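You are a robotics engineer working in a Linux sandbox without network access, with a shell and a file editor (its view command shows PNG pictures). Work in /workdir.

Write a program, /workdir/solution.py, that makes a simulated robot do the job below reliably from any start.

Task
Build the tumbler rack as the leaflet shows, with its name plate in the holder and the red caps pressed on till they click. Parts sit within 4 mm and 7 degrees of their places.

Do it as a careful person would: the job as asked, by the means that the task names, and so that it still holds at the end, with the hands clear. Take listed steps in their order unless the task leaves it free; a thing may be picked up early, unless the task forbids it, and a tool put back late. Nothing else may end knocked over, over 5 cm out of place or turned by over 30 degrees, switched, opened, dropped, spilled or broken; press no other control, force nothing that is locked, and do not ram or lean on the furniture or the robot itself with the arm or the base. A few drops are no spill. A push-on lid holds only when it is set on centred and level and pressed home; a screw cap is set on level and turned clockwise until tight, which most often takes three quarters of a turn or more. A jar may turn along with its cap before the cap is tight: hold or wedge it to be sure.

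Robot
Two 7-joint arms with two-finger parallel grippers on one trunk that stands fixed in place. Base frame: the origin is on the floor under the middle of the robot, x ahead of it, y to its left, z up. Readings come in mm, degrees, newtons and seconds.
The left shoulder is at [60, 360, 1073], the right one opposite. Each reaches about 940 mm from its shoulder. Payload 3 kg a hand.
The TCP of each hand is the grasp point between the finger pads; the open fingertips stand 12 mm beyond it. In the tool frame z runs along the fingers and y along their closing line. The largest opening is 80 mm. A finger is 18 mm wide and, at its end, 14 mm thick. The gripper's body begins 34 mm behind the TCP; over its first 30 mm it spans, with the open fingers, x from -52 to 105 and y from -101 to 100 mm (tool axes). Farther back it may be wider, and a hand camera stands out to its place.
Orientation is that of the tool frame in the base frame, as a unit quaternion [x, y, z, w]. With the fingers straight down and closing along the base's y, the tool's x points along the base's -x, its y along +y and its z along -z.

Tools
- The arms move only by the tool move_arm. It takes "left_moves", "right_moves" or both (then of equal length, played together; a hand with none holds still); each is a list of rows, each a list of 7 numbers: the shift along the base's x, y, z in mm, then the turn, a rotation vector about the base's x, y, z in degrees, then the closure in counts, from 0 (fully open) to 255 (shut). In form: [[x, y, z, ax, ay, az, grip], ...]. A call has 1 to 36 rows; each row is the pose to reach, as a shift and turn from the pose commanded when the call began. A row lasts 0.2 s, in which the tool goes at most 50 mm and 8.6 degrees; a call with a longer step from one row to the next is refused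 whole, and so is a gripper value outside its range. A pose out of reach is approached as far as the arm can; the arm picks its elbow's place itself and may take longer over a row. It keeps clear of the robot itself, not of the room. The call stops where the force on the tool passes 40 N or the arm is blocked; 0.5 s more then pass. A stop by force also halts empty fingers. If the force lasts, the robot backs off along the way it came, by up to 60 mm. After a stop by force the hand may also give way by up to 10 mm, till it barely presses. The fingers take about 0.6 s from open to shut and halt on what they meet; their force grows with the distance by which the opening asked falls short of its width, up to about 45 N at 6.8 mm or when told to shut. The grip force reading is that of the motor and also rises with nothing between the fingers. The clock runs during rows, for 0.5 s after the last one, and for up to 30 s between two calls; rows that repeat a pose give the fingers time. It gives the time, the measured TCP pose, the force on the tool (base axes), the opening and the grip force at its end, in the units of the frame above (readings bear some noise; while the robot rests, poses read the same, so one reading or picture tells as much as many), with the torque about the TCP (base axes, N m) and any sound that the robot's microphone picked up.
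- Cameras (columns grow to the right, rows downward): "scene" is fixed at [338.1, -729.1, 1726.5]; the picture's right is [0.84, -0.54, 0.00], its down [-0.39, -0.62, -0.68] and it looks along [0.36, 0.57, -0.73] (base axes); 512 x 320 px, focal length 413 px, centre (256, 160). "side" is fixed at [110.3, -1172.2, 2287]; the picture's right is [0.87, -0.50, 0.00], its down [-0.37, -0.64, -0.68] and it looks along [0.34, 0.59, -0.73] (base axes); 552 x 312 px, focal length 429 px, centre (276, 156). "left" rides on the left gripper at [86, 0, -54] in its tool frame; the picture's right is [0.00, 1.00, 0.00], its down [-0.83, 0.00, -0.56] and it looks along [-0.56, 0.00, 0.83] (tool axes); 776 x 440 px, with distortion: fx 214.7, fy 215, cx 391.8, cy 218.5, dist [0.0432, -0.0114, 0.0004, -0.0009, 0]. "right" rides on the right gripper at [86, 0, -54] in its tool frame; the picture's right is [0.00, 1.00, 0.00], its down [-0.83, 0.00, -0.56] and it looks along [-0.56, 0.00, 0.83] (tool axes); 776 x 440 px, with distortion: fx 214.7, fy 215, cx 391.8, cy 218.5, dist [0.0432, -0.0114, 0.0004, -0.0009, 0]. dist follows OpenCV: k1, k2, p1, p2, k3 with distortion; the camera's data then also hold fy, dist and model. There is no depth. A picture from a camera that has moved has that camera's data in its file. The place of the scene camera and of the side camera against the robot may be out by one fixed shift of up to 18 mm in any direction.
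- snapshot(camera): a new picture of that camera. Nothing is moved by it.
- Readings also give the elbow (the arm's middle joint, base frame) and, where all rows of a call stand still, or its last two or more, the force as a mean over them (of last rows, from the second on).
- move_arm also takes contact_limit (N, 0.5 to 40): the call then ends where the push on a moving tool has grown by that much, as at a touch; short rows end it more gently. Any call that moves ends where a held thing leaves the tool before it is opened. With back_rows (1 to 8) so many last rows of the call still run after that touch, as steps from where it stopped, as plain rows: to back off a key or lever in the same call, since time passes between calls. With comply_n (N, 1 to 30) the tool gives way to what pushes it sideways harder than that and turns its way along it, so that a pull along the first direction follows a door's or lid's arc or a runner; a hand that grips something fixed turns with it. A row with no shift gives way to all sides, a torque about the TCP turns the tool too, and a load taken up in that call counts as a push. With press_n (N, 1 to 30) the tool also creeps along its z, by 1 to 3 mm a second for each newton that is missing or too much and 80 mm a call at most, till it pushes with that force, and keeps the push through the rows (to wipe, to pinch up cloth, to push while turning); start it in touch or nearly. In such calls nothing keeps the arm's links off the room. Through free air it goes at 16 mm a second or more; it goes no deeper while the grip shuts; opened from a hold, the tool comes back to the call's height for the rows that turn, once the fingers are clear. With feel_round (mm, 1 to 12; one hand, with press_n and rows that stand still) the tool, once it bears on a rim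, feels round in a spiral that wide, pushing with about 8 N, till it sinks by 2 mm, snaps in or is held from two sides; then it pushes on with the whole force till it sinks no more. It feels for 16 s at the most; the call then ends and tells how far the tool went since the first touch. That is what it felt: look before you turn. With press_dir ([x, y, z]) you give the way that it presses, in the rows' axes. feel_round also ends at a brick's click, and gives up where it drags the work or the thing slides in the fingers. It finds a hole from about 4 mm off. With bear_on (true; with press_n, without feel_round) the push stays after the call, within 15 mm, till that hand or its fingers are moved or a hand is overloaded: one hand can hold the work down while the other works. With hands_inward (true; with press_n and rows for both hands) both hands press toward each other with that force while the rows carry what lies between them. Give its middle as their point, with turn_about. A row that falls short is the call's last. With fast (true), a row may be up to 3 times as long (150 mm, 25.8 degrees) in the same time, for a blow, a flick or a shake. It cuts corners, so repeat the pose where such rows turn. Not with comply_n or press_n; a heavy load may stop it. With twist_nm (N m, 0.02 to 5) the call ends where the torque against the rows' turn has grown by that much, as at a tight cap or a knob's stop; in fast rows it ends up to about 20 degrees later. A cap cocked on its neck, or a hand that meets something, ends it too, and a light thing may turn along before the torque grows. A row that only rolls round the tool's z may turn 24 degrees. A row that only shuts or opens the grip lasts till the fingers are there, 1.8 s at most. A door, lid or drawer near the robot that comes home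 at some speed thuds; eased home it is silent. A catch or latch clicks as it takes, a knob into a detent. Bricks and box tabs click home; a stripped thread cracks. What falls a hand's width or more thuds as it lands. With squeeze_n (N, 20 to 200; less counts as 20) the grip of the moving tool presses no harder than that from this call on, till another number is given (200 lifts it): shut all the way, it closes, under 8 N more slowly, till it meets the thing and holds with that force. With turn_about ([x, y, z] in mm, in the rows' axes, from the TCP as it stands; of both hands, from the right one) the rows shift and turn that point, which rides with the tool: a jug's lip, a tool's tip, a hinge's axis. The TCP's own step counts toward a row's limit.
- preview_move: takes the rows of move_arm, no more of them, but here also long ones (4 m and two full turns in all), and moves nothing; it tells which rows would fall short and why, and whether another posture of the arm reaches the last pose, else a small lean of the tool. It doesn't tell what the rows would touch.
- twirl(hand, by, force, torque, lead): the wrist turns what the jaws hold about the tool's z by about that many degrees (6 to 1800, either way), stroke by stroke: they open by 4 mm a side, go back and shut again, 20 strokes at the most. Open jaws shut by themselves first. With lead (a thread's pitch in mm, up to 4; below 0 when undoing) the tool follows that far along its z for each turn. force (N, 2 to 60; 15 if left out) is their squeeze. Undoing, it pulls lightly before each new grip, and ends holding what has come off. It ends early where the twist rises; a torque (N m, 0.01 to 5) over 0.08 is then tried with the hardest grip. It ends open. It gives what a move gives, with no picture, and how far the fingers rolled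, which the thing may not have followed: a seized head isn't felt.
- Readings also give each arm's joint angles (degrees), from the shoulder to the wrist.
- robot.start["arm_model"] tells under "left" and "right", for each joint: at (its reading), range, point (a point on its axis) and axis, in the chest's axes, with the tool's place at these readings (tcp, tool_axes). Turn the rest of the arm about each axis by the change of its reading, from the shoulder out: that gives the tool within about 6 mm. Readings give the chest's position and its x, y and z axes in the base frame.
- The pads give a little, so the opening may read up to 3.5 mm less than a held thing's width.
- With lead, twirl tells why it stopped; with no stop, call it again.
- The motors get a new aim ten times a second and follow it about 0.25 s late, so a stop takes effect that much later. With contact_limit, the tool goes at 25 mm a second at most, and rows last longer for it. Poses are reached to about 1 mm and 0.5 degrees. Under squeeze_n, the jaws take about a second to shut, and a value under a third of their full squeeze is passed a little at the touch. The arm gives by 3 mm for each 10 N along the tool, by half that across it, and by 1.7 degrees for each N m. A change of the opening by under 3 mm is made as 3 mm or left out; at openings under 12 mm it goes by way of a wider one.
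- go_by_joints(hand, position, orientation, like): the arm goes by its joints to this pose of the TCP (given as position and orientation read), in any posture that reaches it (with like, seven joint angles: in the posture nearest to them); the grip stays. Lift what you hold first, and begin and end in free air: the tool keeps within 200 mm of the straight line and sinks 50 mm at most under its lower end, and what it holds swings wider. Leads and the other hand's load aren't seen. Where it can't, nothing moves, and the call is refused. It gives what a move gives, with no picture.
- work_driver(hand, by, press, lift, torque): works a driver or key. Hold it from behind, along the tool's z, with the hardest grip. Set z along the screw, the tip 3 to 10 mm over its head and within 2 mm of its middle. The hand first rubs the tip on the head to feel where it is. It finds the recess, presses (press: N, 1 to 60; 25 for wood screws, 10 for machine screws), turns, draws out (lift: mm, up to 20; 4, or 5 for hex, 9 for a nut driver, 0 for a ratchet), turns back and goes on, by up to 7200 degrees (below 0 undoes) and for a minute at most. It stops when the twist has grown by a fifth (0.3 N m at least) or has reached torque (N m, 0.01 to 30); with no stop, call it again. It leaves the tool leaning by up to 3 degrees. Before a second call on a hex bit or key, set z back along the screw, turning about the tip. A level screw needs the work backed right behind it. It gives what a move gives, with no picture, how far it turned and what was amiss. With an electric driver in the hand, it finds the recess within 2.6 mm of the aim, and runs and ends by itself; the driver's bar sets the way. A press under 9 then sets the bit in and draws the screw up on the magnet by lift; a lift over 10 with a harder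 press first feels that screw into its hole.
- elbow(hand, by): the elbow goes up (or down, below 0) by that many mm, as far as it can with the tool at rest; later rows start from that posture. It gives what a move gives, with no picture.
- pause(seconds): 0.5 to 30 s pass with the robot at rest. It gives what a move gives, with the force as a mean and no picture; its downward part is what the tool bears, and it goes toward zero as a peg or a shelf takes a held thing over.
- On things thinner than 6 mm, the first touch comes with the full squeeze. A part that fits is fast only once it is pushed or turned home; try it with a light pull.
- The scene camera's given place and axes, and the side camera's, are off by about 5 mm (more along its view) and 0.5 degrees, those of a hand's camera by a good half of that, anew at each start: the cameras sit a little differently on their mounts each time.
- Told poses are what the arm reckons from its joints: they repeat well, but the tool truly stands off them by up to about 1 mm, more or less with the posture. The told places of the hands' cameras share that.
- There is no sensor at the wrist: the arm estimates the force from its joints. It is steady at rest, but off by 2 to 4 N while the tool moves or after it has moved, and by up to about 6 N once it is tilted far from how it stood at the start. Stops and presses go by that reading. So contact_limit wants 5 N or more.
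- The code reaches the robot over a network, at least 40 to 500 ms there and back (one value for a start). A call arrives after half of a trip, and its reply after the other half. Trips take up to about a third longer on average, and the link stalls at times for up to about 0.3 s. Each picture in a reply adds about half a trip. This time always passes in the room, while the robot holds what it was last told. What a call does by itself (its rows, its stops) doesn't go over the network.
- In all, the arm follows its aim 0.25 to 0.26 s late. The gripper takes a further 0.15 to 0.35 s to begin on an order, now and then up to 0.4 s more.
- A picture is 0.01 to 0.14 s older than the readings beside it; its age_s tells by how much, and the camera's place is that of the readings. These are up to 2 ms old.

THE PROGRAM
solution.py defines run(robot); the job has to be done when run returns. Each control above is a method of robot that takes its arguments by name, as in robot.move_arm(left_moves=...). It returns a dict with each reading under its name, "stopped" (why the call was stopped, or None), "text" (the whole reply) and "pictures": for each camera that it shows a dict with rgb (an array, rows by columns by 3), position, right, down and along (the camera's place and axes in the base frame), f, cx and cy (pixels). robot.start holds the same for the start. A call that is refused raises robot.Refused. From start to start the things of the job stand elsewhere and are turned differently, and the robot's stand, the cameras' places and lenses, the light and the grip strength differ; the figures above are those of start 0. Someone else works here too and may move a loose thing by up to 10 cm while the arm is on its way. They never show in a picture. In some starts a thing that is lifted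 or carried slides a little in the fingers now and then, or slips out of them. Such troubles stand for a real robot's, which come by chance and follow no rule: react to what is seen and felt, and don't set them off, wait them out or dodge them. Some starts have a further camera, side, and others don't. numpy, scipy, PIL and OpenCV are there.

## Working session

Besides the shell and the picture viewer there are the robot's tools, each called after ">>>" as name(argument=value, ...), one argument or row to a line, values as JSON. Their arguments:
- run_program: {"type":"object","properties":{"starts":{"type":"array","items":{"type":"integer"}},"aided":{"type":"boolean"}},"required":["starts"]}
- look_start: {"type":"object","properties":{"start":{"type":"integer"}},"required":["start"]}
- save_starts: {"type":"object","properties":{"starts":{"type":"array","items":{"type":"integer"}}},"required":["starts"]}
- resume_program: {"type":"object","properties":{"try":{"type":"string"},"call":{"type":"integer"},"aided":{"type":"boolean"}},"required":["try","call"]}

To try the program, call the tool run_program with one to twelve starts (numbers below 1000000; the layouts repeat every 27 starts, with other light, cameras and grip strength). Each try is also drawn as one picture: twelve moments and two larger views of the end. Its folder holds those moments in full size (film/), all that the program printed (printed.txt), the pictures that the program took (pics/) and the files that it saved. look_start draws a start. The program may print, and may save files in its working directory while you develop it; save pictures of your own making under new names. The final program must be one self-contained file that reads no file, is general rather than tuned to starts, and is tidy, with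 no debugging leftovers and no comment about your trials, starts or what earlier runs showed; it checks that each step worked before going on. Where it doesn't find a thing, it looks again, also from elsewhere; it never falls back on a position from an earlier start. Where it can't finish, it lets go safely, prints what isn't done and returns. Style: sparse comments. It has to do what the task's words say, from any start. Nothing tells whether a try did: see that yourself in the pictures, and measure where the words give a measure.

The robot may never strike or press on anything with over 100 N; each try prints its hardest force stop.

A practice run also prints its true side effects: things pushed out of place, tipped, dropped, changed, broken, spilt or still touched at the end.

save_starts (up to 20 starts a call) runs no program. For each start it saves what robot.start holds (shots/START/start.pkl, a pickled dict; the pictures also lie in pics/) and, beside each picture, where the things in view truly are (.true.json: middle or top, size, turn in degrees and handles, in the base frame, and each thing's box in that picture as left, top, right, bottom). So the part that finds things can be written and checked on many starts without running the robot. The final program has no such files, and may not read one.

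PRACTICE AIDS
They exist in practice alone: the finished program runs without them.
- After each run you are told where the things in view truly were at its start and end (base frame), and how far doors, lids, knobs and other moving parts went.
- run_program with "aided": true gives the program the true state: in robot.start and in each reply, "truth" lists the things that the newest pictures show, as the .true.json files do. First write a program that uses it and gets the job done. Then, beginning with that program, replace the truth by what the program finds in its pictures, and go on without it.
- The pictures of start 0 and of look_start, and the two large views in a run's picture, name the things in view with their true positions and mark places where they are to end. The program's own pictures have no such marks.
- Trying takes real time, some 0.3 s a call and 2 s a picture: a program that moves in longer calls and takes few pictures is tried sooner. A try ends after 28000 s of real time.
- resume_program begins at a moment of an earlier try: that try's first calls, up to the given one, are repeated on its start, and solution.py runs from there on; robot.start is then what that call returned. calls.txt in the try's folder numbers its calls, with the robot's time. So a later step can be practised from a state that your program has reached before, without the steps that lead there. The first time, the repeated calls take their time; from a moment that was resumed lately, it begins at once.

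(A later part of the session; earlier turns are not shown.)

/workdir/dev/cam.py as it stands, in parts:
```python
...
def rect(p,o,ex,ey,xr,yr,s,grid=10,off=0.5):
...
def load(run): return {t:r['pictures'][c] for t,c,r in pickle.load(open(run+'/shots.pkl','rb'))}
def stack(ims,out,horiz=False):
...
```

View /workdir/v/a.png

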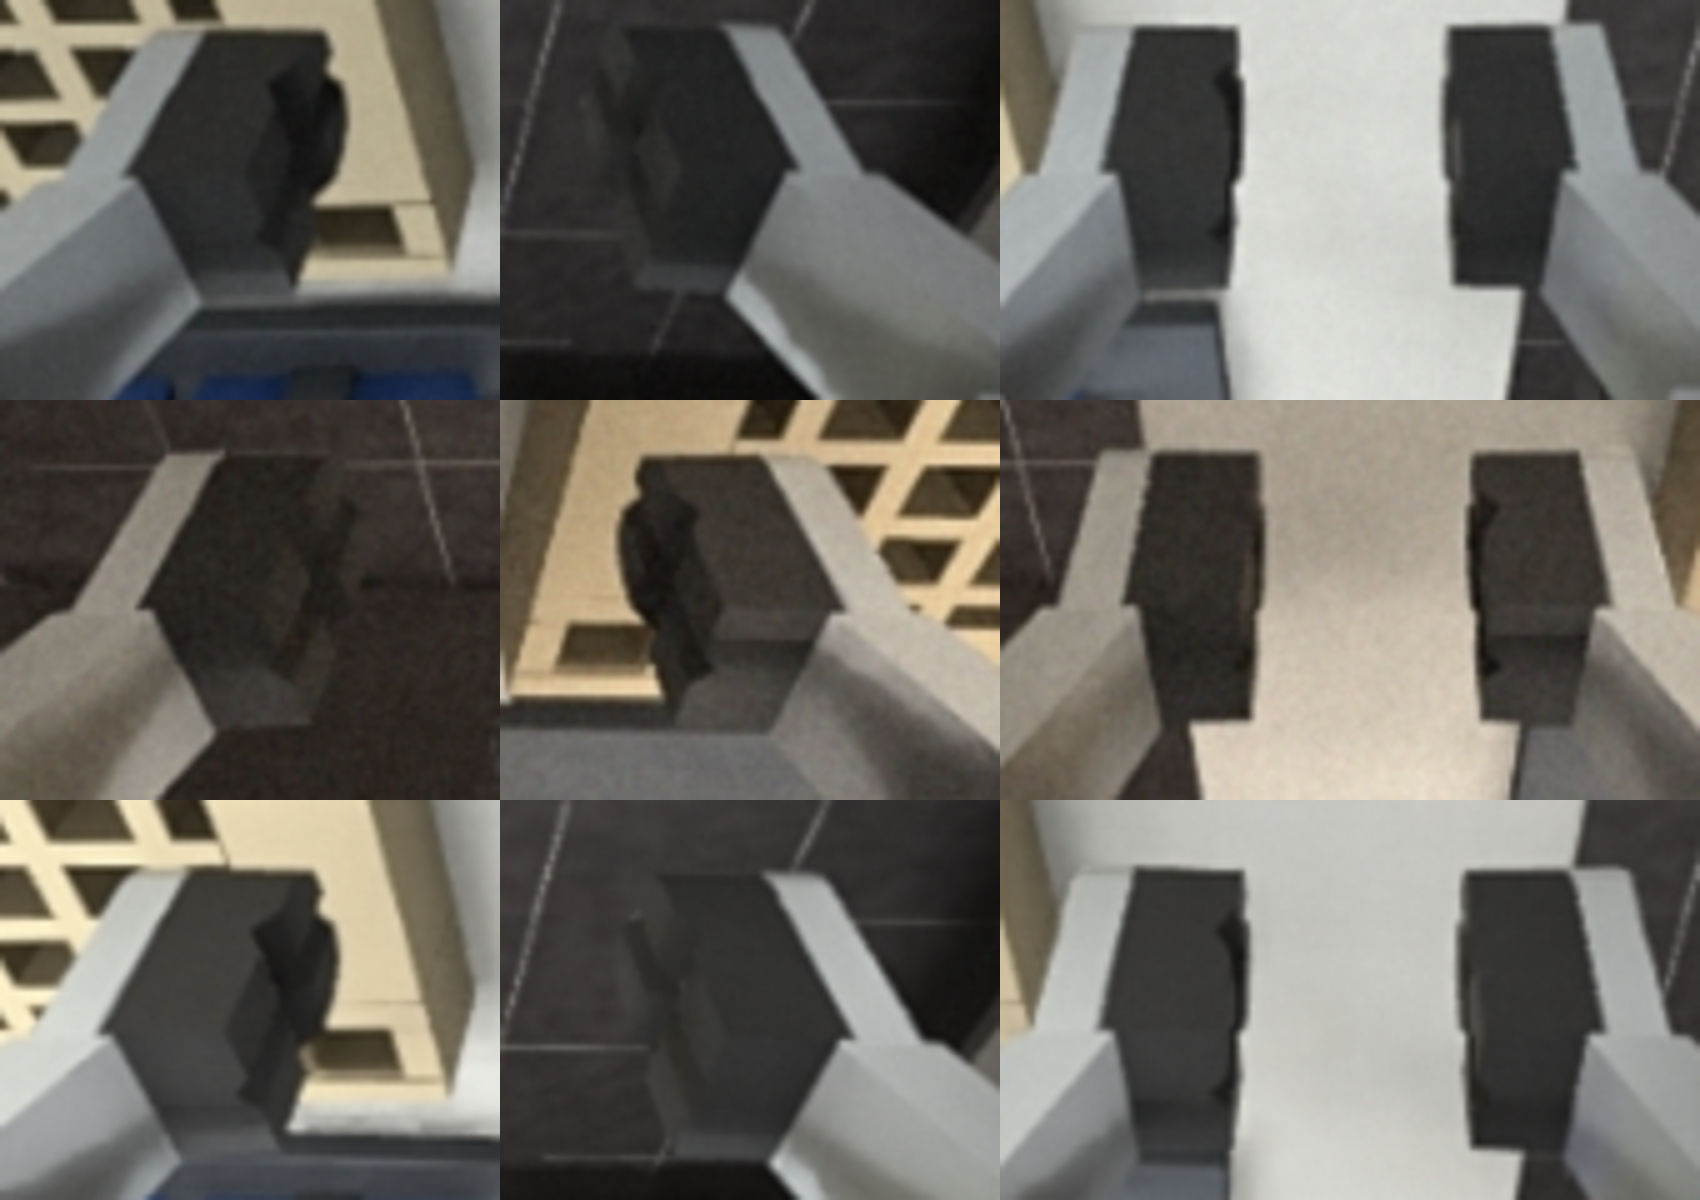

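View /workdir/v/b.png

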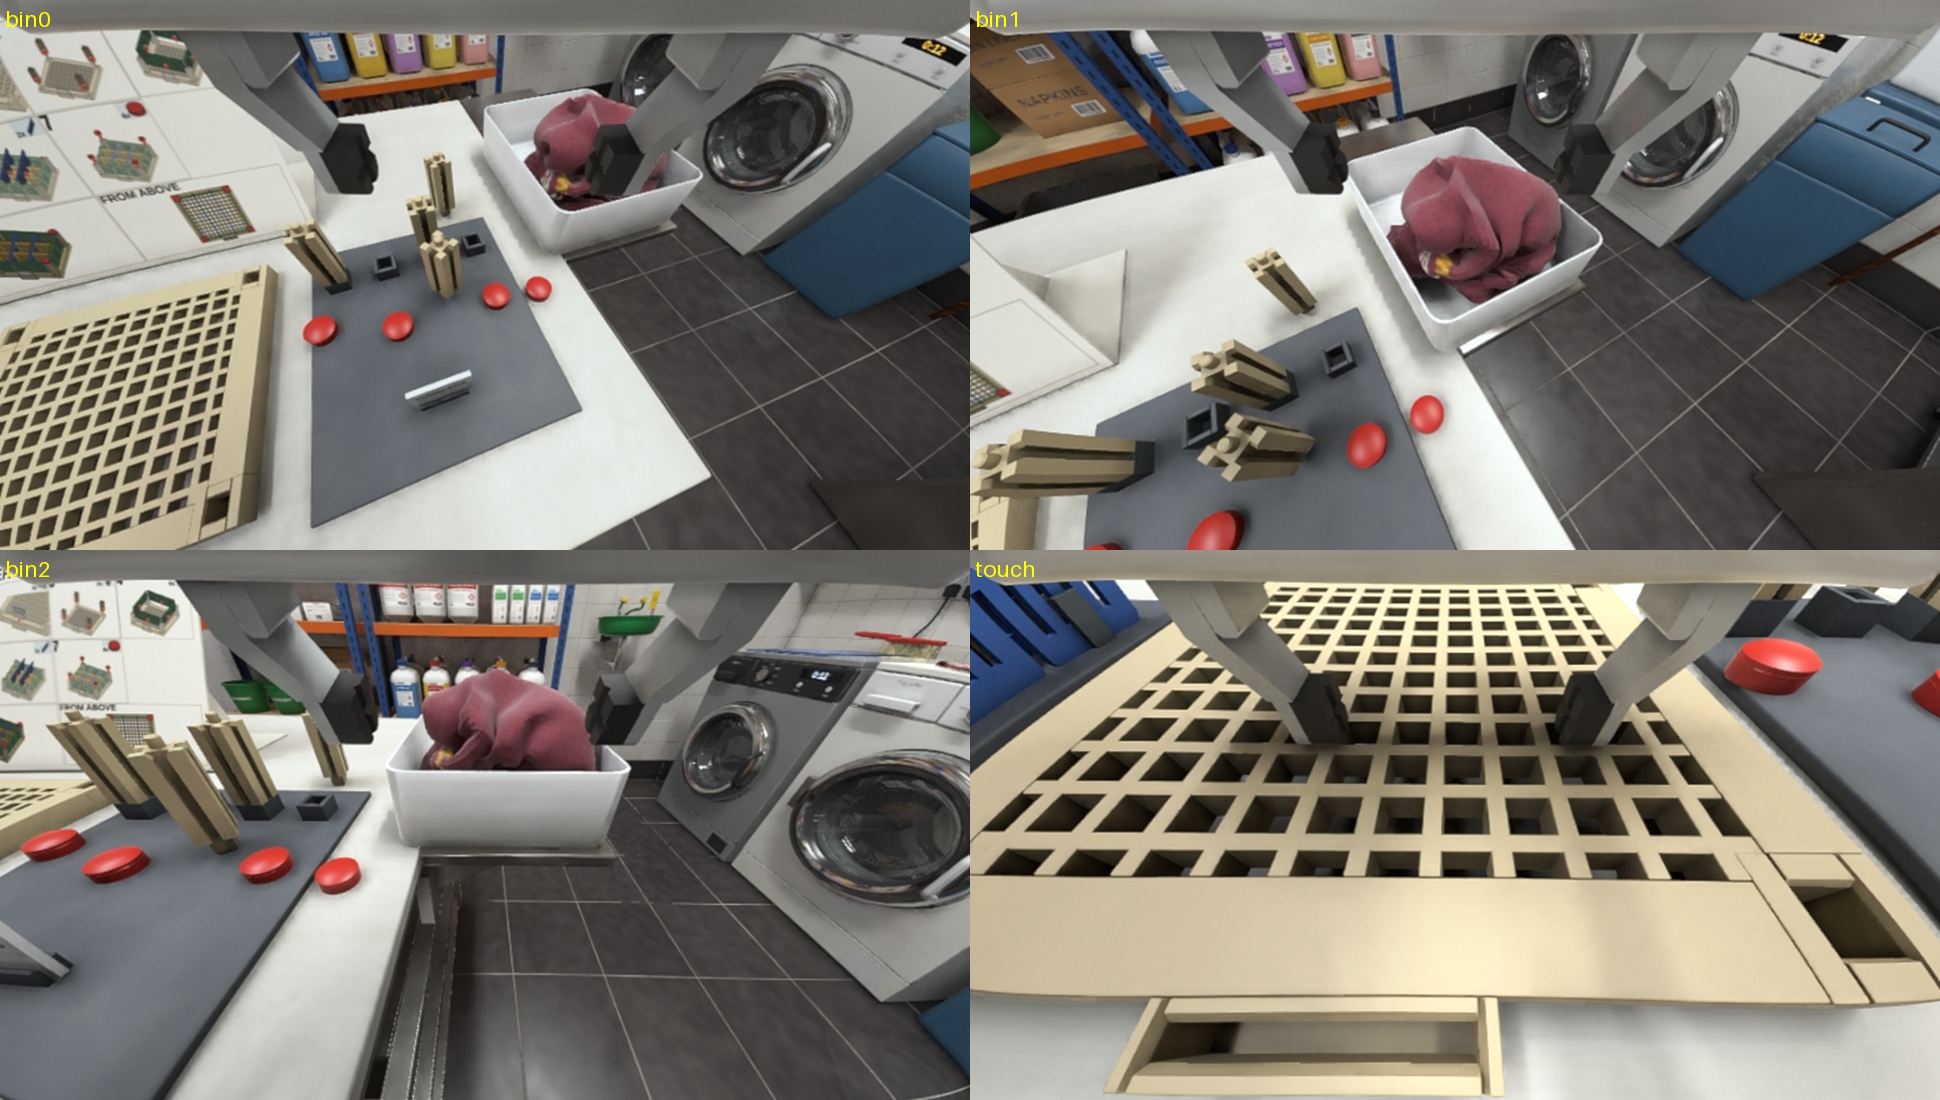

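```bash
mkdir -p /workdir/src; cd /workdir/src; cat > 00_head.py <<'E'
"""Builds the tumbler rack: name plate, posts, walls, lower and upper dividers, caps.

Lengths are in mm and angles in degrees; poses are 4x4 matrices in the base frame.
"""
import itertools

import cv2
import numpy as np
from scipy import ndimage
from scipy.optimize import least_squares
from scipy.spatial.transform import Rotation

X, Y, Z = np.eye(3)
HANDS = ("right", "left")
OTHER = {"left": "right", "right": "left"}
SIDE = {"left": 1, "right": -1}


class Setback(Exception):
    """A step did not work out; it may be tried again after a new look."""


E
cat > 10_geom.py <<'E'
# ---------------------------------------------------------------- geometry

def norm(v):
    return np.linalg.norm(v, axis=-1)


def unit(v):
    v = np.asarray(v, float)
    return v / np.maximum(norm(v), 1e-9)[..., None]


def shift(x=0.0, y=0.0, z=0.0):
    pose = np.eye(4)
    pose[:3, 3] = x, y, z
    return pose


def turn(vector):
    pose = np.eye(4)
    pose[:3, :3] = cv2.Rodrigues(np.radians(np.asarray(vector, float)))[0]
    return pose


def upright(x, y, z, yaw=0.0):
    return shift(x, y, z) @ turn(Z * yaw)


def inv(pose):
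    back = np.eye(4)
    back[:3, :3] = pose[:3, :3].T
    back[:3, 3] = -pose[:3, :3].T @ pose[:3, 3]
    return back


def apply(pose, points):
    return np.asarray(points, float) @ pose[:3, :3].T + pose[:3, 3]


def moved(pose, step):
    """The pose shifted by step[:3] and turned about its own origin by step[3:]."""
    new = pose.copy()
    new[:3, 3] += step[:3]
    if len(step) > 3:
        new[:3, :3] = turn(step[3:6])[:3, :3] @ pose[:3, :3]
    return new


def step_between(a, b):
    spin = Rotation.from_matrix(b[:3, :3] @ a[:3, :3].T).as_rotvec(degrees=True)
    return np.r_[b[:3, 3] - a[:3, 3], spin]


def yaw_of(pose):
    return np.degrees(np.arctan2(pose[1, 0], pose[0, 0]))


def tilt_of(pose):
    return np.degrees(np.arccos(np.clip(pose[2, 2], -1, 1)))


def wrap(angle, period=360.0):
    return (angle + period / 2) % period - period / 2


def tool_at(point, heading=0.0, pitch=0.0):
    """A tool pose with the camera facing along heading and the fingers pitched that way."""
    return upright(*point, heading) @ turn(Y * (180 - pitch))


def box(x0, x1, y0, y1, z0, z1):
    """A box as rows: middle, its three axes, half sizes."""
    low, high = np.array([x0, y0, z0], float), np.array([x1, y1, z1], float)
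    return np.vstack([(low + high) / 2, np.eye(3), np.abs(high - low) / 2])[None]


NO_BOXES = np.zeros((0, 5, 3))
CORNERS = np.array(list(itertools.product((-1, 1), repeat=3)), float)


def join(groups):
    return np.concatenate([NO_BOXES, *groups])


def placed(pose, boxes):
    new = boxes.copy()
    new[:, :4] = boxes[:, :4] @ pose[:3, :3].T
    new[:, 0] += pose[:3, 3]
    return new


def grown(boxes, by):
    new = boxes.copy()
    new[:, 4] += by
    return new


def corners(boxes):
    return (boxes[:, None, 0] + (CORNERS * boxes[:, None, 4]) @ boxes[:, 1:4]).reshape(-1, 3)


def clearance(a, b, enough=40.0):
    """A lower bound on the distance between two sets of boxes, by separating axes."""
    span_a = np.einsum("nij,ni->nj", np.abs(a[:, 1:4]), a[:, 4])
    span_b = np.einsum("nij,ni->nj", np.abs(b[:, 1:4]), b[:, 4])
    apart = (np.abs(a[:, None, 0] - b[None, :, 0]) - span_a[:, None] - span_b[None]).max(-1)
    i, j = np.nonzero(apart < enough)
    if not len(i):
        return enough
    a, b = a[i], b[j]
    between = b[:, 0] - a[:, 0]
    crossed = np.cross(a[:, 1:4, None], b[:, None, 1:4]).reshape(-1, 9, 3)
    axes = unit(np.concatenate([a[:, 1:4], b[:, 1:4], crossed + 1e-6, between[:, None] + 1e-6], 1))
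    gap = np.abs(np.einsum("nkj,nj->nk", axes, between))
    for one in (a, b):
        gap -= np.einsum("nki,ni->nk", np.abs(axes @ one[:, 1:4].transpose(0, 2, 1)), one[:, 4])
    return min(enough, np.maximum(gap.max(1), apart[i, j]).min())


def hidden(points, eye, boxes):
    """Which points have a box between them and the eye."""
    rays = (points - eye).astype(np.float32)
    length = norm(rays)
    covered = np.zeros(len(points), bool)
    for middle, *axes, half in boxes:
        to_box, radius = middle - eye, norm(half)
        along = rays @ to_box / length
        near = np.nonzero((to_box @ to_box - along ** 2 < radius ** 2) & (along - radius < length) & ~covered)[0]
        if len(near):
            axes = np.array(axes)
            start, way = -axes @ to_box, rays[near] @ axes.T + 1e-9
            t0, t1 = (-half - start) / way, (half - start) / way
            enter, leave = np.minimum(t0, t1).max(1), np.maximum(t0, t1).min(1)
            covered[near] = (enter < leave) & (enter < 1) & (enter > 0)
    return covered


def inside(points, boxes):
    within = np.zeros(len(points), bool)
    for middle, *axes, half in boxes:
        within |= (np.abs((points - middle) @ np.array(axes).T) < half).all(1)
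    return within


E
cat > 20_shapes.py <<'E'
# ---------------------------------------------------------------- the parts
# Each part has its origin in the middle of its underside. An edge sample is a row of
# point, tangent, the normals of its two faces, and 1 where the first face is the brighter.

POST_PITCH, NOTCH = 118.0, 118.0 / 3
FLOOR_TOP, TENON, POST_TOP, PEG_TOP = 24.0, 18.0, 98.0, 107.0
MAT_TOP = 8.0


def edge(a, b, first, second, spacing, brighter=0):
    a, b = np.array(a, float), np.array(b, float)
    count = max(1, int(norm(b - a) / spacing))
    points = a + (b - a) * ((np.arange(count) + 1) / (count + 1))[:, None]
    return np.hstack([points, np.tile(np.r_[unit(b - a), unit(first), unit(second), brighter], (count, 1))])


def rim(outline, z, facing, spacing, brighter=0):
    """The edges round a level face; the outline has the face on its left."""
    rows = []
    for a, b in zip(outline, np.roll(outline, -1, 0)):
        outward = np.cross([b[0] - a[0], b[1] - a[1], 0], Z)
        rows.append(edge([*a, z], [*b, z], Z * facing, outward, spacing, brighter))
    return np.vstack(rows)


def ribs(outline, z0, z1, spacing):
    rows = []
    for a, b, c in zip(np.roll(outline, 1, 0), np.array(outline), np.roll(outline, -1, 0)):
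        before, after = np.cross([*(b - a), 0], Z), np.cross([*(c - b), 0], Z)
        if np.cross(before, after)[2] > 0:
            rows.append(edge([*b, z0], [*b, z1], before, after, spacing))
    return np.vstack(rows)


def prism(outline, z0, z1, spacing):
    return np.vstack([rim(outline, z0, -1, spacing), rim(outline, z1, 1, spacing), ribs(outline, z0, z1, spacing)])


def rectangle(x0, x1, y0, y1):
    return [(x0, y0), (x1, y0), (x1, y1), (x0, y1)]


def square(half, x=0.0, y=0.0):
    return rectangle(x - half, x + half, y - half, y + half)


def circle(radius, count):
    angles = np.arange(count) * 2 * np.pi / count
    return np.c_[np.cos(angles), np.sin(angles)] * radius / np.cos(np.pi / count)


def fourfold(points):
    return [(x * c - y * s, x * s + y * c) for c, s in ((1, 0), (0, 1), (-1, 0), (0, -1)) for x, y in points]


def placed_edges(pose, edges):
    new = edges.copy()
    new[:, :12] = (edges[:, :12].reshape(-1, 3) @ pose[:3, :3].T).reshape(-1, 12)
    new[:, :3] += pose[:3, 3]
    return new


class Shape:
    def __init__(self, name, colour, edges, boxes, period=360):
        self.name, self.colour, self.period = name, colour, period
        self.edges, self.boxes = np.vstack(edges), join(boxes)
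        self.low, self.high = corners(self.boxes).min(0), corners(self.boxes).max(0)
        self.middle = (self.low + self.high) / 2


def floor_shape():
    bars = np.arange(-6, 7) * 216 / 11
    gaps = [(max(a + 3, -108), min(b - 3, 108)) for a, b in zip(bars, bars[1:])]
    holes = [rectangle(*u, *v) for u in gaps for v in gaps if min(abs(sum(u)), abs(sum(v))) < 200]
    holes += [square(8.9, *at) for at in square(POST_PITCH)]
    edges = [rim(hole[::-1], FLOOR_TOP, 1, 8, 1) for hole in holes] + [rim(square(135), FLOOR_TOP, 1, 14)]
    return Shape("rack floor", "tan", edges, [box(-135, 135, -135, 135, 0, FLOOR_TOP), HOLDER.boxes])


def post_shape():
    def section(groove):
        return fourfold([(14, -14), (14, -groove), (8, -groove), (8, groove), (14, groove)])
    edges = [rim(section(5.9), POST_TOP, 1, 2.5), rim(section(3.9), TENON, -1, 3), rim(circle(4, 12), PEG_TOP, 1, 9),
             ribs(section(3.9), TENON, POST_TOP - 3, 5), ribs(square(8), 3, TENON, 4)]
    boxes = [box(-14, 14, -14, 14, TENON, POST_TOP), box(-8, 8, -8, 8, 0, TENON), box(-5, 5, -5, 5, POST_TOP, PEG_TOP)]
    return Shape("corner post", "tan", edges, boxes, 90)


def panel_shape(name, colour, half_outline, thickness, window_top, boxes):
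    outline = half_outline + [(-x, z) for x, z in half_outline[::-1]]
    half = thickness / 2
    edges = [rim(outline, side * half, side, 5) for side in (-1, 1)] + [ribs(outline, -half, half, 1.6)]
    for x in np.add.outer([-75.3, 0, 75.3], [-21, -7, 7, 21]).ravel():
        edges += [rim(rectangle(x - 3, x + 3, 12, window_top)[::-1], side * half, side, 20) for side in (-1, 1)]
    return Shape(name, colour, [placed_edges(turn(X * 90), np.vstack(edges))], boxes, 180)


def notch(mouth, bottom):
    lead = mouth + 3.5 * np.sign(bottom - mouth)
    side = [(5.2, mouth), (3.2, lead), (3.2, bottom)]
    return [(NOTCH + x, z) for x, z in side] + [(NOTCH - x, z) for x, z in side[::-1]]


DIVIDER_END = [(112, 0), (114, 3.5), (114, 59), (124, 59), (126, 62), (126, 78)]
DIVIDER_BOXES = [box(-114, 114, -2.5, 2.5, 0, 59), box(-126, 126, -2.5, 2.5, 59, 78)]
HOLDER = Shape("holder", "tan", [prism(rectangle(-149, -135, -34, 34), 0, FLOOR_TOP, 4)],
               [box(-149, -135, -34, 34, 0, FLOOR_TOP)])
FLOOR = floor_shape()
POST = post_shape()
WALL = panel_shape("rack wall", "green", [(107, 0), (109, 3.5), (109, 79)] + notch(79, 57), 6, 63,
                   [box(-109, 109, -3, 3, 0, 79)])
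LOWER = panel_shape("lower divider", "yellow", DIVIDER_END + notch(78, 38), 5, 62, DIVIDER_BOXES)
UPPER = panel_shape("upper divider", "blue", notch(0, 40)[::-1] + DIVIDER_END, 5, 62, DIVIDER_BOXES)
PLATE = Shape("name plate", "white", [prism(rectangle(-30, 30, -2.5, 2.5), 0, 50, 2.4)],
              [box(-30, 30, -2.5, 2.5, 0, 50)], 180)
CAP = Shape("post cap", "red", [rim(circle(17, 40), 0, -1, 9), rim(circle(17, 40), 12, 1, 9)],
            [placed(turn(Z * a), box(-16.6, 16.6, -6.9, 6.9, 0, 14)) for a in (0, 45, 90, 135)], 0)
PANELS = (WALL, LOWER, UPPER)


E
cat > 30_view.py <<'E'
# ---------------------------------------------------------------- pictures

MOUNT = shift(86, 0, -54) @ turn(Y * -34.16) @ turn(Z * 90)


def finger_boxes(gap):
    half = gap / 2
    return join(box(-w, w, s * (half + y0), s * (half + y1), z0, z1) for s in (-1, 1)
                for w, y0, y1, z0, z1 in ((9, 0, 14.5, -6, 12.3), (10, 0, 20, -18, -6), (10.5, 0, 26.5, -36, -18)))


def hand_boxes(gap):
    return join([finger_boxes(gap), box(-18, 18, -102, 102, -52, -34), box(-26, 26, -104, 104, -126, -52),
                 box(-53, -26, -20, 20, -88, -48), box(26, 80, -10, 10, -98, -66),
                 placed(MOUNT, box(-22, 22, -13, 13, -25, -0.5)), box(-46, 46, -46, 46, -260, -100)])


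class View:
    def __init__(self, picture, camera, screens=NO_BOXES):
        self.picture, self.camera, self.screens = picture, camera, screens
        self.rgb = cv2.GaussianBlur(np.asarray(picture["rgb"], np.float32), (0, 0), 0.6)

    @property
    def eye(self):
        return self.camera[:3, 3]

    def project(self, points):
        """Pixels of the points, and which of them lie in the picture."""
        local = (points - self.eye) @ self.camera[:3, :3]
        depth = np.maximum(local[..., 2], 1e-3)
        x, y = np.clip(local[..., 0] / depth, -3, 3), np.clip(local[..., 1] / depth, -3, 3)
        k1, k2, p1, p2, k3 = self.picture.get("dist", np.zeros(5))
        r2 = x * x + y * y
        bulge = 1 + r2 * (k1 + r2 * (k2 + r2 * k3))
        u = self.picture["f"] * (x * bulge + 2 * p1 * x * y + p2 * (r2 + 2 * x * x))
        v = self.picture.get("fy", self.picture["f"]) * (y * bulge + p1 * (r2 + 2 * y * y) + 2 * p2 * x * y)
        u, v = u + self.picture["cx"] - 0.5, v + self.picture["cy"] - 0.5
        rows, columns = self.rgb.shape[:2]
        return np.stack([u, v], -1), (depth > 10) & (r2 < 3.6) & (u > 4) & (u < columns - 5) & (v > 4) & (v < rows - 5)


def sample(image, pixels):
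    flat = pixels.reshape(-1, 2).astype(np.float32)
    padded = np.resize(flat, (-(-max(len(flat), 1) // 512), 512, 2))
    values = cv2.remap(image, padded, None, cv2.INTER_LINEAR, borderMode=cv2.BORDER_REPLICATE)
    return values.reshape(-1, *image.shape[2:])[:len(flat)].reshape(*pixels.shape[:-1], *image.shape[2:])


def visible_edges(view, shape, pose, screens):
    edges = placed_edges(pose, shape.edges)
    sight = unit(view.eye - edges[:, :3])
    first, second = (sight * edges[:, 6:9]).sum(1), (sight * edges[:, 9:12]).sum(1)
    index = np.nonzero((np.maximum(first, second) > 0.05) & view.project(edges[:, :3])[1]
                       & (np.abs((sight * edges[:, 3:6]).sum(1)) < 0.97))[0]
    lifted = edges[index, :3] + 0.5 * (edges[index, 6:9] + edges[index, 9:12])
    return index[~hidden(lifted, view.eye, join([view.screens, screens, placed(pose, shape.boxes)]))]


class Trace:
    """The picture's edges that lie near the edges of a shape."""

    def __init__(self, view, shape, pose, index, reach):
        edges = placed_edges(pose, shape.edges[index])
        self.view, self.index, self.points = view, index, shape.edges[index, :3]
        self.pixels = view.project(edges[:, :3])[0]
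        along = unit(view.project(edges[:, :3] + 0.2 * edges[:, 3:6])[0] - self.pixels)
        self.normals = np.c_[-along[:, 1], along[:, 0]]
        inward = view.project(edges[:, :3] - 0.2 * edges[:, 9:12])[0] - self.pixels
        self.normals *= np.where((inward * self.normals).sum(1) < 0, -1, 1)[:, None]
        offsets = np.arange(-2 * reach - 2, 2 * reach + 3) / 2
        profile = sample(view.rgb, self.pixels[:, None] + offsets[:, None] * self.normals[:, None])
        change = profile[:, 2:] - profile[:, :-2]
        slope = np.where(edges[:, 12:] != 0, edges[:, 12:] * change.mean(-1), norm(change) / 3 ** 0.5)
        before, here, after = slope[:, :-2], slope[:, 1:-1], slope[:, 2:]
        peak = (here > before) & (here >= after) & (here > 3) & (here > 0.25 * here.max(1, keepdims=True, initial=0))
        self.found = np.where(peak, offsets[2:-2] + 0.25 * (after - before) / np.maximum(2 * here - before - after, 1e-6), 1e3)
        self.strength = np.clip(here / 10, 0, 1)

    def misses(self, pose):
        """Per sample: how far the nearest edge lies from it in pixels, and how plain that edge is."""
        now = ((self.view.project(apply(pose, self.points))[0] - self.pixels) * self.normals).sum(1)
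        best = np.abs(self.found - now[:, None]).argmin(1)
        rows = np.arange(len(best))
        return self.found[rows, best] - now, self.strength[rows, best]

    def slopes(self, pose, pivot):
        points = apply(pose, self.points)
        pixels = self.view.project(points[:, None] + np.vstack([np.zeros(3), 0.1 * np.eye(3)]))[0]
        by_shift = ((pixels[:, 1:] - pixels[:, :1]) * self.normals[:, None]).sum(-1) / 0.1
        return np.hstack([by_shift, np.radians(np.cross(points - pivot, by_shift))])


class Fit:
    """Fits a shape's edges to pictures; slack is the doubt on the guess along and about the frame's axes."""

    def __init__(self, shape, guess, views, slack, screens=NO_BOXES, reaches=(5, 3, 2), frame=None, play=0.3):
        frame = shift(*guess[:3, 3]) if frame is None else frame
        axes = np.kron(np.eye(2), frame[:3, :3])
        prior = np.diag(1 / np.r_[slack, np.full(3 * len(views), play)] ** 2)
        state, pose, normal = np.zeros(len(prior)), guess, prior
        for reach in reaches:
            traces = [Trace(v, shape, pose, visible_edges(v, shape, pose, screens), reach) for v in views]
            for width in (0.7 * reach, 0.5 * reach, 0.35 * reach, 0.25 * reach):
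                normal, pull = prior.copy(), -prior @ state
                for k, trace in enumerate(traces):
                    own = np.r_[0:6, 6 + 3 * k:9 + 3 * k]
                    seen = moved(pose, state[own[6:]])
                    miss, strength = trace.misses(seen)
                    slopes = trace.slopes(seen, frame[:3, 3] + axes[:3, :3] @ state[:3])
                    slopes = np.hstack([slopes @ axes, slopes[:, :3]])
                    weight = strength / (1 + (miss / width) ** 2) ** 2 / max(width, 1.0) ** 2
                    normal[np.ix_(own, own)] += slopes.T @ (slopes * weight[:, None])
                    pull[own] += slopes.T @ (weight * miss)
                state += np.linalg.solve(normal, pull)
                pose = moved(frame, axes @ state[:6]) @ inv(frame) @ guess
        self.pose, self.traces, self.state = pose, traces, state
        self.doubt = np.sqrt(np.diag(np.linalg.inv(normal))[:6])
        hits = [trace.misses(moved(pose, state[6 + 3 * k:9 + 3 * k])) for k, trace in enumerate(traces)]
        hits = [np.minimum(1, 2 * strength) * np.exp(-(miss / 0.9) ** 2) for miss, strength in hits]
        self.scores = [h.sum() / max(len(h), 12) for h in hits]
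        self.count = sum(len(h) for h in hits)
        self.score = sum(h.sum() for h in hits) / max(self.count, 20)


E
cd ../dev; cat > L.py <<'E'
import glob,pickle,os,time,sys,json
from PIL import Image, ImageDraw
_src=''.join(open(f).read() for f in sorted(glob.glob('/workdir/src/[0-9]*.py')))
open('/workdir/dev/_all.py','w').write(_src)
from _all import *
np.set_printoptions(suppress=True,precision=2,linewidth=200)
from cam import load,stack
def told(p):
    T=np.eye(4); T[:3,:3]=Rotation.from_matrix(np.c_[p['right'],p['down'],p['along']]).as_matrix(); T[:3,3]=p['position']; return T
def toolp(p):
    T=np.eye(4); T[:3,:3]=Rotation.from_quat(p['quat']).as_matrix(); T[:3,3]=p['tcp']; return T
def draw(view,items,s=2,crop=None,screens=NO_BOXES,flip=True):
    im=Image.fromarray(view.picture['rgb']); im=im.resize((int(im.width*s),int(im.height*s)),Image.BICUBIC); d=ImageDraw.Draw(im)
    for sh,pose in items:
        i=visible_edges(view,sh,pose,screens)
        if not len(i): continue
        t=Trace(view,sh,pose,i,2); m,st=t.misses(pose)
        for (u,v),mm in zip((t.pixels+.5)*s,m): d.rectangle([u-1,v-1,u,v],fill=(0,255,255) if abs(mm)<.8 else (255,0,255))
    if crop is not None: im=im.crop([int(c*s) for c in crop])
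    return im.rotate(180) if flip and view.rgb.shape[1]==776 else im
def pic(view):
    p=dict(view.picture); p['position']=view.eye; p['right'],p['down'],p['along']=view.camera[:3,:3].T; return p
def rel(a,b): return step_between(np.eye(4),inv(a)@b)
E
cat > t1.py <<'E'
from L import *
F=upright(782,25,740)
for run in ('006_start3','006_start26'):
    S=load('../runs/'+run)
    for h in HANDS:
      for t in ['0','1','2','3','4','g80']:
        p=S[h+t]; v=View(p,told(p),placed(toolp(p),grown(hand_boxes(p['gap'])[:8],3)))
        t0=time.time()
        best=max((Fit(FLOOR,moved(F,v.camera[:3,2]*d),[v],[5,5,5,1,1,1],reaches=(6,4,2,2),play=.01) for d in (-5,0,5)),key=lambda f:f.score)
        f=best
        true=F@inv(f.pose)@v.camera
        m,_=f.traces[0].misses(f.pose); m=m[abs(m)<1.5]
        print(run,h,t,'%.2f %d rms %.2f mean %.2f'%(f.score,f.count,m.std(),m.mean()),'cam',rel(told(p),true),'tool',rel(toolp(p)@MOUNT,true),'%.2f'%(time.time()-t0))
E
python3 t1.py
```

```text
006_start3 right 0 0.92 651 rms 0.27 mean -0.02 cam [-0.18  2.04 -4.02 -0.21  0.28  0.04] tool [ 1.24  0.72 -2.81 -0.22  0.35 -0.03] 0.05
006_start3 right 1 0.93 653 rms 0.27 mean -0.00 cam [ 0.3   1.01 -5.12 -0.07  0.22 -0.02] tool [ 0.81  1.88 -4.56 -0.12  0.2   0.08] 0.06
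006_start3 right 2 0.91 647 rms 0.31 mean 0.00 cam [-0.21  2.6  -3.5  -0.13  0.36  0.12] tool [ 1.23  2.11 -4.62 -0.08  0.4   0.01] 0.05
006_start3 right 3 0.90 665 rms 0.28 mean -0.07 cam [-0.12  1.6  -4.5  -0.15  0.25 -0.01] tool [ 1.02  1.87 -3.76 -0.09  0.35 -0.01] 0.05
006_start3 right 4 0.91 579 rms 0.30 mean 0.07 cam [ 1.03  0.6  -4.85  0.    0.24 -0.02] tool [ 0.9   1.92 -4.27 -0.05  0.28  0.06] 0.05
006_start3 right g80 0.90 408 rms 0.29 mean 0.10 cam [ 0.95  0.78 -5.05 -0.03  0.19 -0.01] tool [ 0.66  1.87 -4.53 -0.08  0.17  0.07] 0.04
006_start3 left 0 0.91 649 rms 0.28 mean 0.04 cam [ 1.59  0.39 -0.88 -0.11 -0.31 -0.09] tool [ 0.5   0.26 -1.57 -0.09 -0.36 -0.04] 0.05
006_start3 left 1 0.92 651 rms 0.30 mean 0.06 cam [ 1.67 -0.62 -2.59 -0.02 -0.13 -0.06] tool [ 0.89  0.32 -2.62 -0.02 -0.35  0.03] 0.06
006_start3 left 2 0.92 641 rms 0.30 mean 0.03 cam [ 1.24  1.48 -0.59  0.08 -0.38 -0.12] tool [ 0.27  1.28 -1.59  0.1  -0.42 -0.03] 0.05
006_start3 left 3 0.88 659 rms 0.30 mean -0.03 cam [ 1.01  0.   -1.26 -0.06 -0.18 -0.01] tool [ 0.82  0.84 -1.54  0.01 -0.22  0.12] 0.05
006_start3 left 4 0.88 572 rms 0.34 mean 0.17 cam [ 0.21 -2.22 -2.73  0.03 -0.1  -0.05] tool [ 0.3  -0.53 -2.97  0.01  0.03 -0.17] 0.05
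006_start3 left g80 0.90 404 rms 0.31 mean 0.11 cam [ 0.74 -0.85 -2.76  0.   -0.09 -0.02] tool [ 0.92  0.39 -2.67 -0.05 -0.16 -0.  ] 0.05
006_start26 right 0 0.92 648 rms 0.27 mean 0.01 cam [ 0.84 -0.03  2.01 -0.23 -0.16 -0.34] tool [ 0.66 -1.82  1.61 -0.29  0.12 -0.3 ] 0.06
006_start26 right 1 0.93 650 rms 0.29 mean 0.02 cam [-0.45  0.17  1.53 -0.04 -0.15 -0.34] tool [ 0.88 -0.27  1.09 -0.15 -0.26 -0.17] 0.05
006_start26 right 2 0.91 641 rms 0.31 mean 0.02 cam [ 1.26  0.2   1.68 -0.19 -0.06 -0.28] tool [ 0.3  -0.54  0.9  -0.14  0.12 -0.49] 0.05
006_start26 right 3 0.90 664 rms 0.29 mean -0.06 cam [-0.32  0.28  2.45 -0.14 -0.12 -0.38] tool [ 0.51 -0.57  1.47 -0.08 -0.14 -0.25] 0.05
006_start26 right 4 0.90 571 rms 0.31 mean 0.11 cam [-0.84 -0.37  0.93  0.   -0.1  -0.29] tool [ 0.68 -0.02  0.97 -0.05 -0.21 -0.27] 0.05
006_start26 right g80 0.90 402 rms 0.31 mean 0.11 cam [-1.23 -0.49  1.13 -0.01 -0.13 -0.3 ] tool [-0.06 -0.51  0.97 -0.14 -0.11 -0.22] 0.04
006_start26 left 0 0.92 644 rms 0.27 mean 0.08 cam [ 0.24 -1.81  4.21  0.04  0.01 -0.28] tool [ 0.77 -1.33  4.05 -0.02 -0.05 -0.31] 0.05
006_start26 left 1 0.92 645 rms 0.29 mean 0.10 cam [-0.86 -1.06  3.9   0.13  0.07 -0.26] tool [ 0.02 -0.97  3.54  0.21  0.13 -0.46] 0.05
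006_start26 left 2 0.91 631 rms 0.31 mean 0.09 cam [ 0.75 -1.24  4.19  0.13 -0.02 -0.29] tool [ 0.73 -0.69  4.29  0.01  0.01 -0.16] 0.05
006_start26 left 3 0.91 658 rms 0.30 mean -0.00 cam [-0.49 -1.18  3.87  0.09  0.1  -0.23] tool [-0.29 -0.66  4.14  0.19  0.26 -0.42] 0.05
006_start26 left 4 0.88 571 rms 0.34 mean 0.18 cam [-1.64 -0.5   4.12  0.14  0.12 -0.26] tool [-1.02 -1.16  3.55  0.2   0.29 -0.45] 0.05
006_start26 left g80 0.89 386 rms 0.30 mean 0.13 cam [-1.01 -0.46  4.7   0.12  0.14 -0.27] tool [ 0.16 -0.7   3.77  0.07  0.11 -0.25] 0.04
```

```bash
cd /workdir/dev; cat > t2.py <<'E'
from L import *
F=upright(782,25,740)
V=[];M={}
for run in ('006_start3','006_start26'):
    S=load('../runs/'+run)
    for h in HANDS:
      E=[]
      for t in ['0','1','2','3','4','g80']:
        p=S[h+t]; v=View(p,told(p),placed(toolp(p),grown(hand_boxes(p['gap'])[:8],3)))
        f=max((Fit(FLOOR,moved(F,v.camera[:3,2]*d),[v],[5,5,5,1,1,1],reaches=(6,4,2,2),play=.01) for d in (-5,0,5)),key=lambda f:f.score)
        E.append(rel(toolp(p)@MOUNT,F@inv(f.pose)@v.camera))
      m=MOUNT@moved(np.eye(4),np.mean(E,0)); M[run,h]=m
      for t in ['0','1','2','g80','g60','g40','g20']: V.append((View(S[h+t],m),S[h+t]['gap']))
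pickle.dump(M,open('mounts.pkl','wb'))
def segs(q,g):
    return [((8.8,g/2+q[0],-3),(8.8,g/2+q[1],9)),((7,g/2+q[2],-5.5),(-7,g/2+q[3],-5.5)),((8,g/2+2,q[4]),(8,g/2+8,q[4])),((-8.8,g/2+2,q[5]),(-8.8,g/2+8,q[5]))]
def res(q,reach=4):
    out=[]
    for v,g in V:
        rows=[]
        for s in (-1,1):
            for (a,b),n in zip(segs(q,g),(Y,Y,Z,-Z)):
                k=np.array([1,s,1]); rows.append(edge(a*k,b*k,X,n*k,norm(np.subtract(a,b))/4.01,-1))
        sh=Shape('f','k',rows,[box(0,1,0,1,0,1)])
        t=Trace(v,sh,np.eye(4),np.arange(len(sh.edges)),reach); m,st=t.misses(np.eye(4)); out.append(np.where((abs(m)<reach)&(st>.9),m,np.nan))
    return np.array(out).reshape(len(V),2,4,4)
q=np.array([9.7,9.7,9.2,9.2,11.5,-5.5])
for it in range(8):
    r=np.nanmedian(res(q),(0,1))
    q-=0.45*np.array([r[0,0],r[0,3],r[1,0],r[1,3],r[2].mean(),r[3].mean()])
print(q)
r=np.nanmean(res(q),3).reshape(len(V),8)
for (v,g),x in zip(V,r): print(g,x)
E
python3 t2.py 2>/dev/null; cat > t3.py <<'E'
from L import *
from cam import rect
M=pickle.load(open('mounts.pkl','rb'))
S=load('../runs/006_start26'); m=M['006_start26','right']
P={t:pic(View(p,toolp(p)@m)) for t,p in S.items() if not t.startswith('left')}
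def ray(p,u,v):
    K=np.array([[p['f'],0,p['cx']-.5],[0,p['fy'],p['cy']-.5],[0,0,1]]); x,y=cv2.undistortPoints(np.array([[[u,v]]],float),K,p['dist'])[0,0]
    return p['position'],unit(p['along']+x*p['right']+y*p['down'])
a=rect(P['bin0'],[0,0,748],[0,-1,0],[1,0,0],(120,520),(520,1000),2,20)
b=rect(P['bin2'],[868,0,0],[0,-1,0],[0,0,1],(400,800),(700,950),2,20)
c=rect(P['bin1'],[0,0,840],[0,-1,0],[1,0,0],(400,600),(820,1050),2,20)
d=rect(P['bin2'],[0,0,840],[0,-1,0],[1,0,0],(400,600),(820,1050),2,20)
stack([a,stack([b,stack([c,d],None,True)],None)],'../v/a.png',True)
E
python3 t3.py
```

```text
[ 9.33  9.21  8.05  8.09 10.2  -7.68]
80.2 [ 0.18  0.12 -0.01 -0.18  0.42  0.7  -0.39   nan]
80.2 [ 0.06  0.08 -0.02   nan  0.4   0.63 -0.4   0.42]
80.2 [ 0.17  0.1  -0.71   nan  0.45  0.58 -1.87   nan]
80.2 [ 0.07  0.06 -0.03 -1.32  0.45  0.55   nan   nan]
60.0 [-0.16 -0.08 -0.26 -1.41  0.19  0.26 -0.17   nan]
39.9 [-0.39 -0.11 -0.39   nan -0.05  0.39   nan   nan]
20.1 [-0.25  0.09 -0.29 -1.55  0.09  0.53 -0.17   nan]
80.2 [ 2.29  1.46  0.61 -0.45 -1.3  -2.49  0.88   nan]
80.2 [ 2.28  1.25  0.85   nan -1.27 -2.51  0.87   nan]
80.2 [ 2.27  1.37 -0.32  1.54 -1.47 -2.53 -1.5  -0.17]
80.2 [ 2.32  1.27  1.11   nan -1.34 -2.54  0.84  3.57]
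60.0 [ 1.98  1.28  1.22   nan -1.65 -2.68  0.97  3.95]
39.9 [ 1.91  1.43  1.34   nan -2.01 -2.67  0.87  3.78]
20.1 [ 2.14  1.84  0.59   nan -1.94 -2.18  0.68  3.71]
80.1 [ 0.55  0.04  0.21   nan  0.32 -0.03 -0.17   nan]
80.1 [ 0.41 -0.19  0.33 -1.88  0.32  0.02  0.08 -2.45]
80.1 [ 0.53 -0.16  0.38   nan  0.37 -0.07  0.06   nan]
80.1 [ 0.52 -0.22  0.1    nan  0.36 -0.11   nan   nan]
60.1 [ 0.34 -0.05  0.3    nan  0.18 -0.07   nan   nan]
40.0 [ 0.18  0.05  0.21   nan -0.07 -0.18  0.98   nan]
20.0 [-0.02 -0.05  0.37  2.65 -0.23  0.09  0.18   nan]
80.1 [-0.17 -0.06 -0.57   nan -1.43 -1.13 -0.83   nan]
80.1 [-0.14 -0.03 -0.67 -0.54 -1.3  -1.16 -0.86   nan]
80.1 [-0.16  0.1  -0.7    nan -1.22 -1.09  0.03 -3.47]
80.1 [-0.12 -0.09 -0.15   nan -1.29 -1.21 -0.99   nan]
60.1 [-0.05  0.19 -0.06   nan -1.06 -1.11 -0.87   nan]
40.0 [-0.15  0.28  0.07   nan -1.08 -1.06 -0.67   nan]
20.0 [-0.14  0.41 -0.83   nan -0.99 -0.67 -0.56   nan]
```

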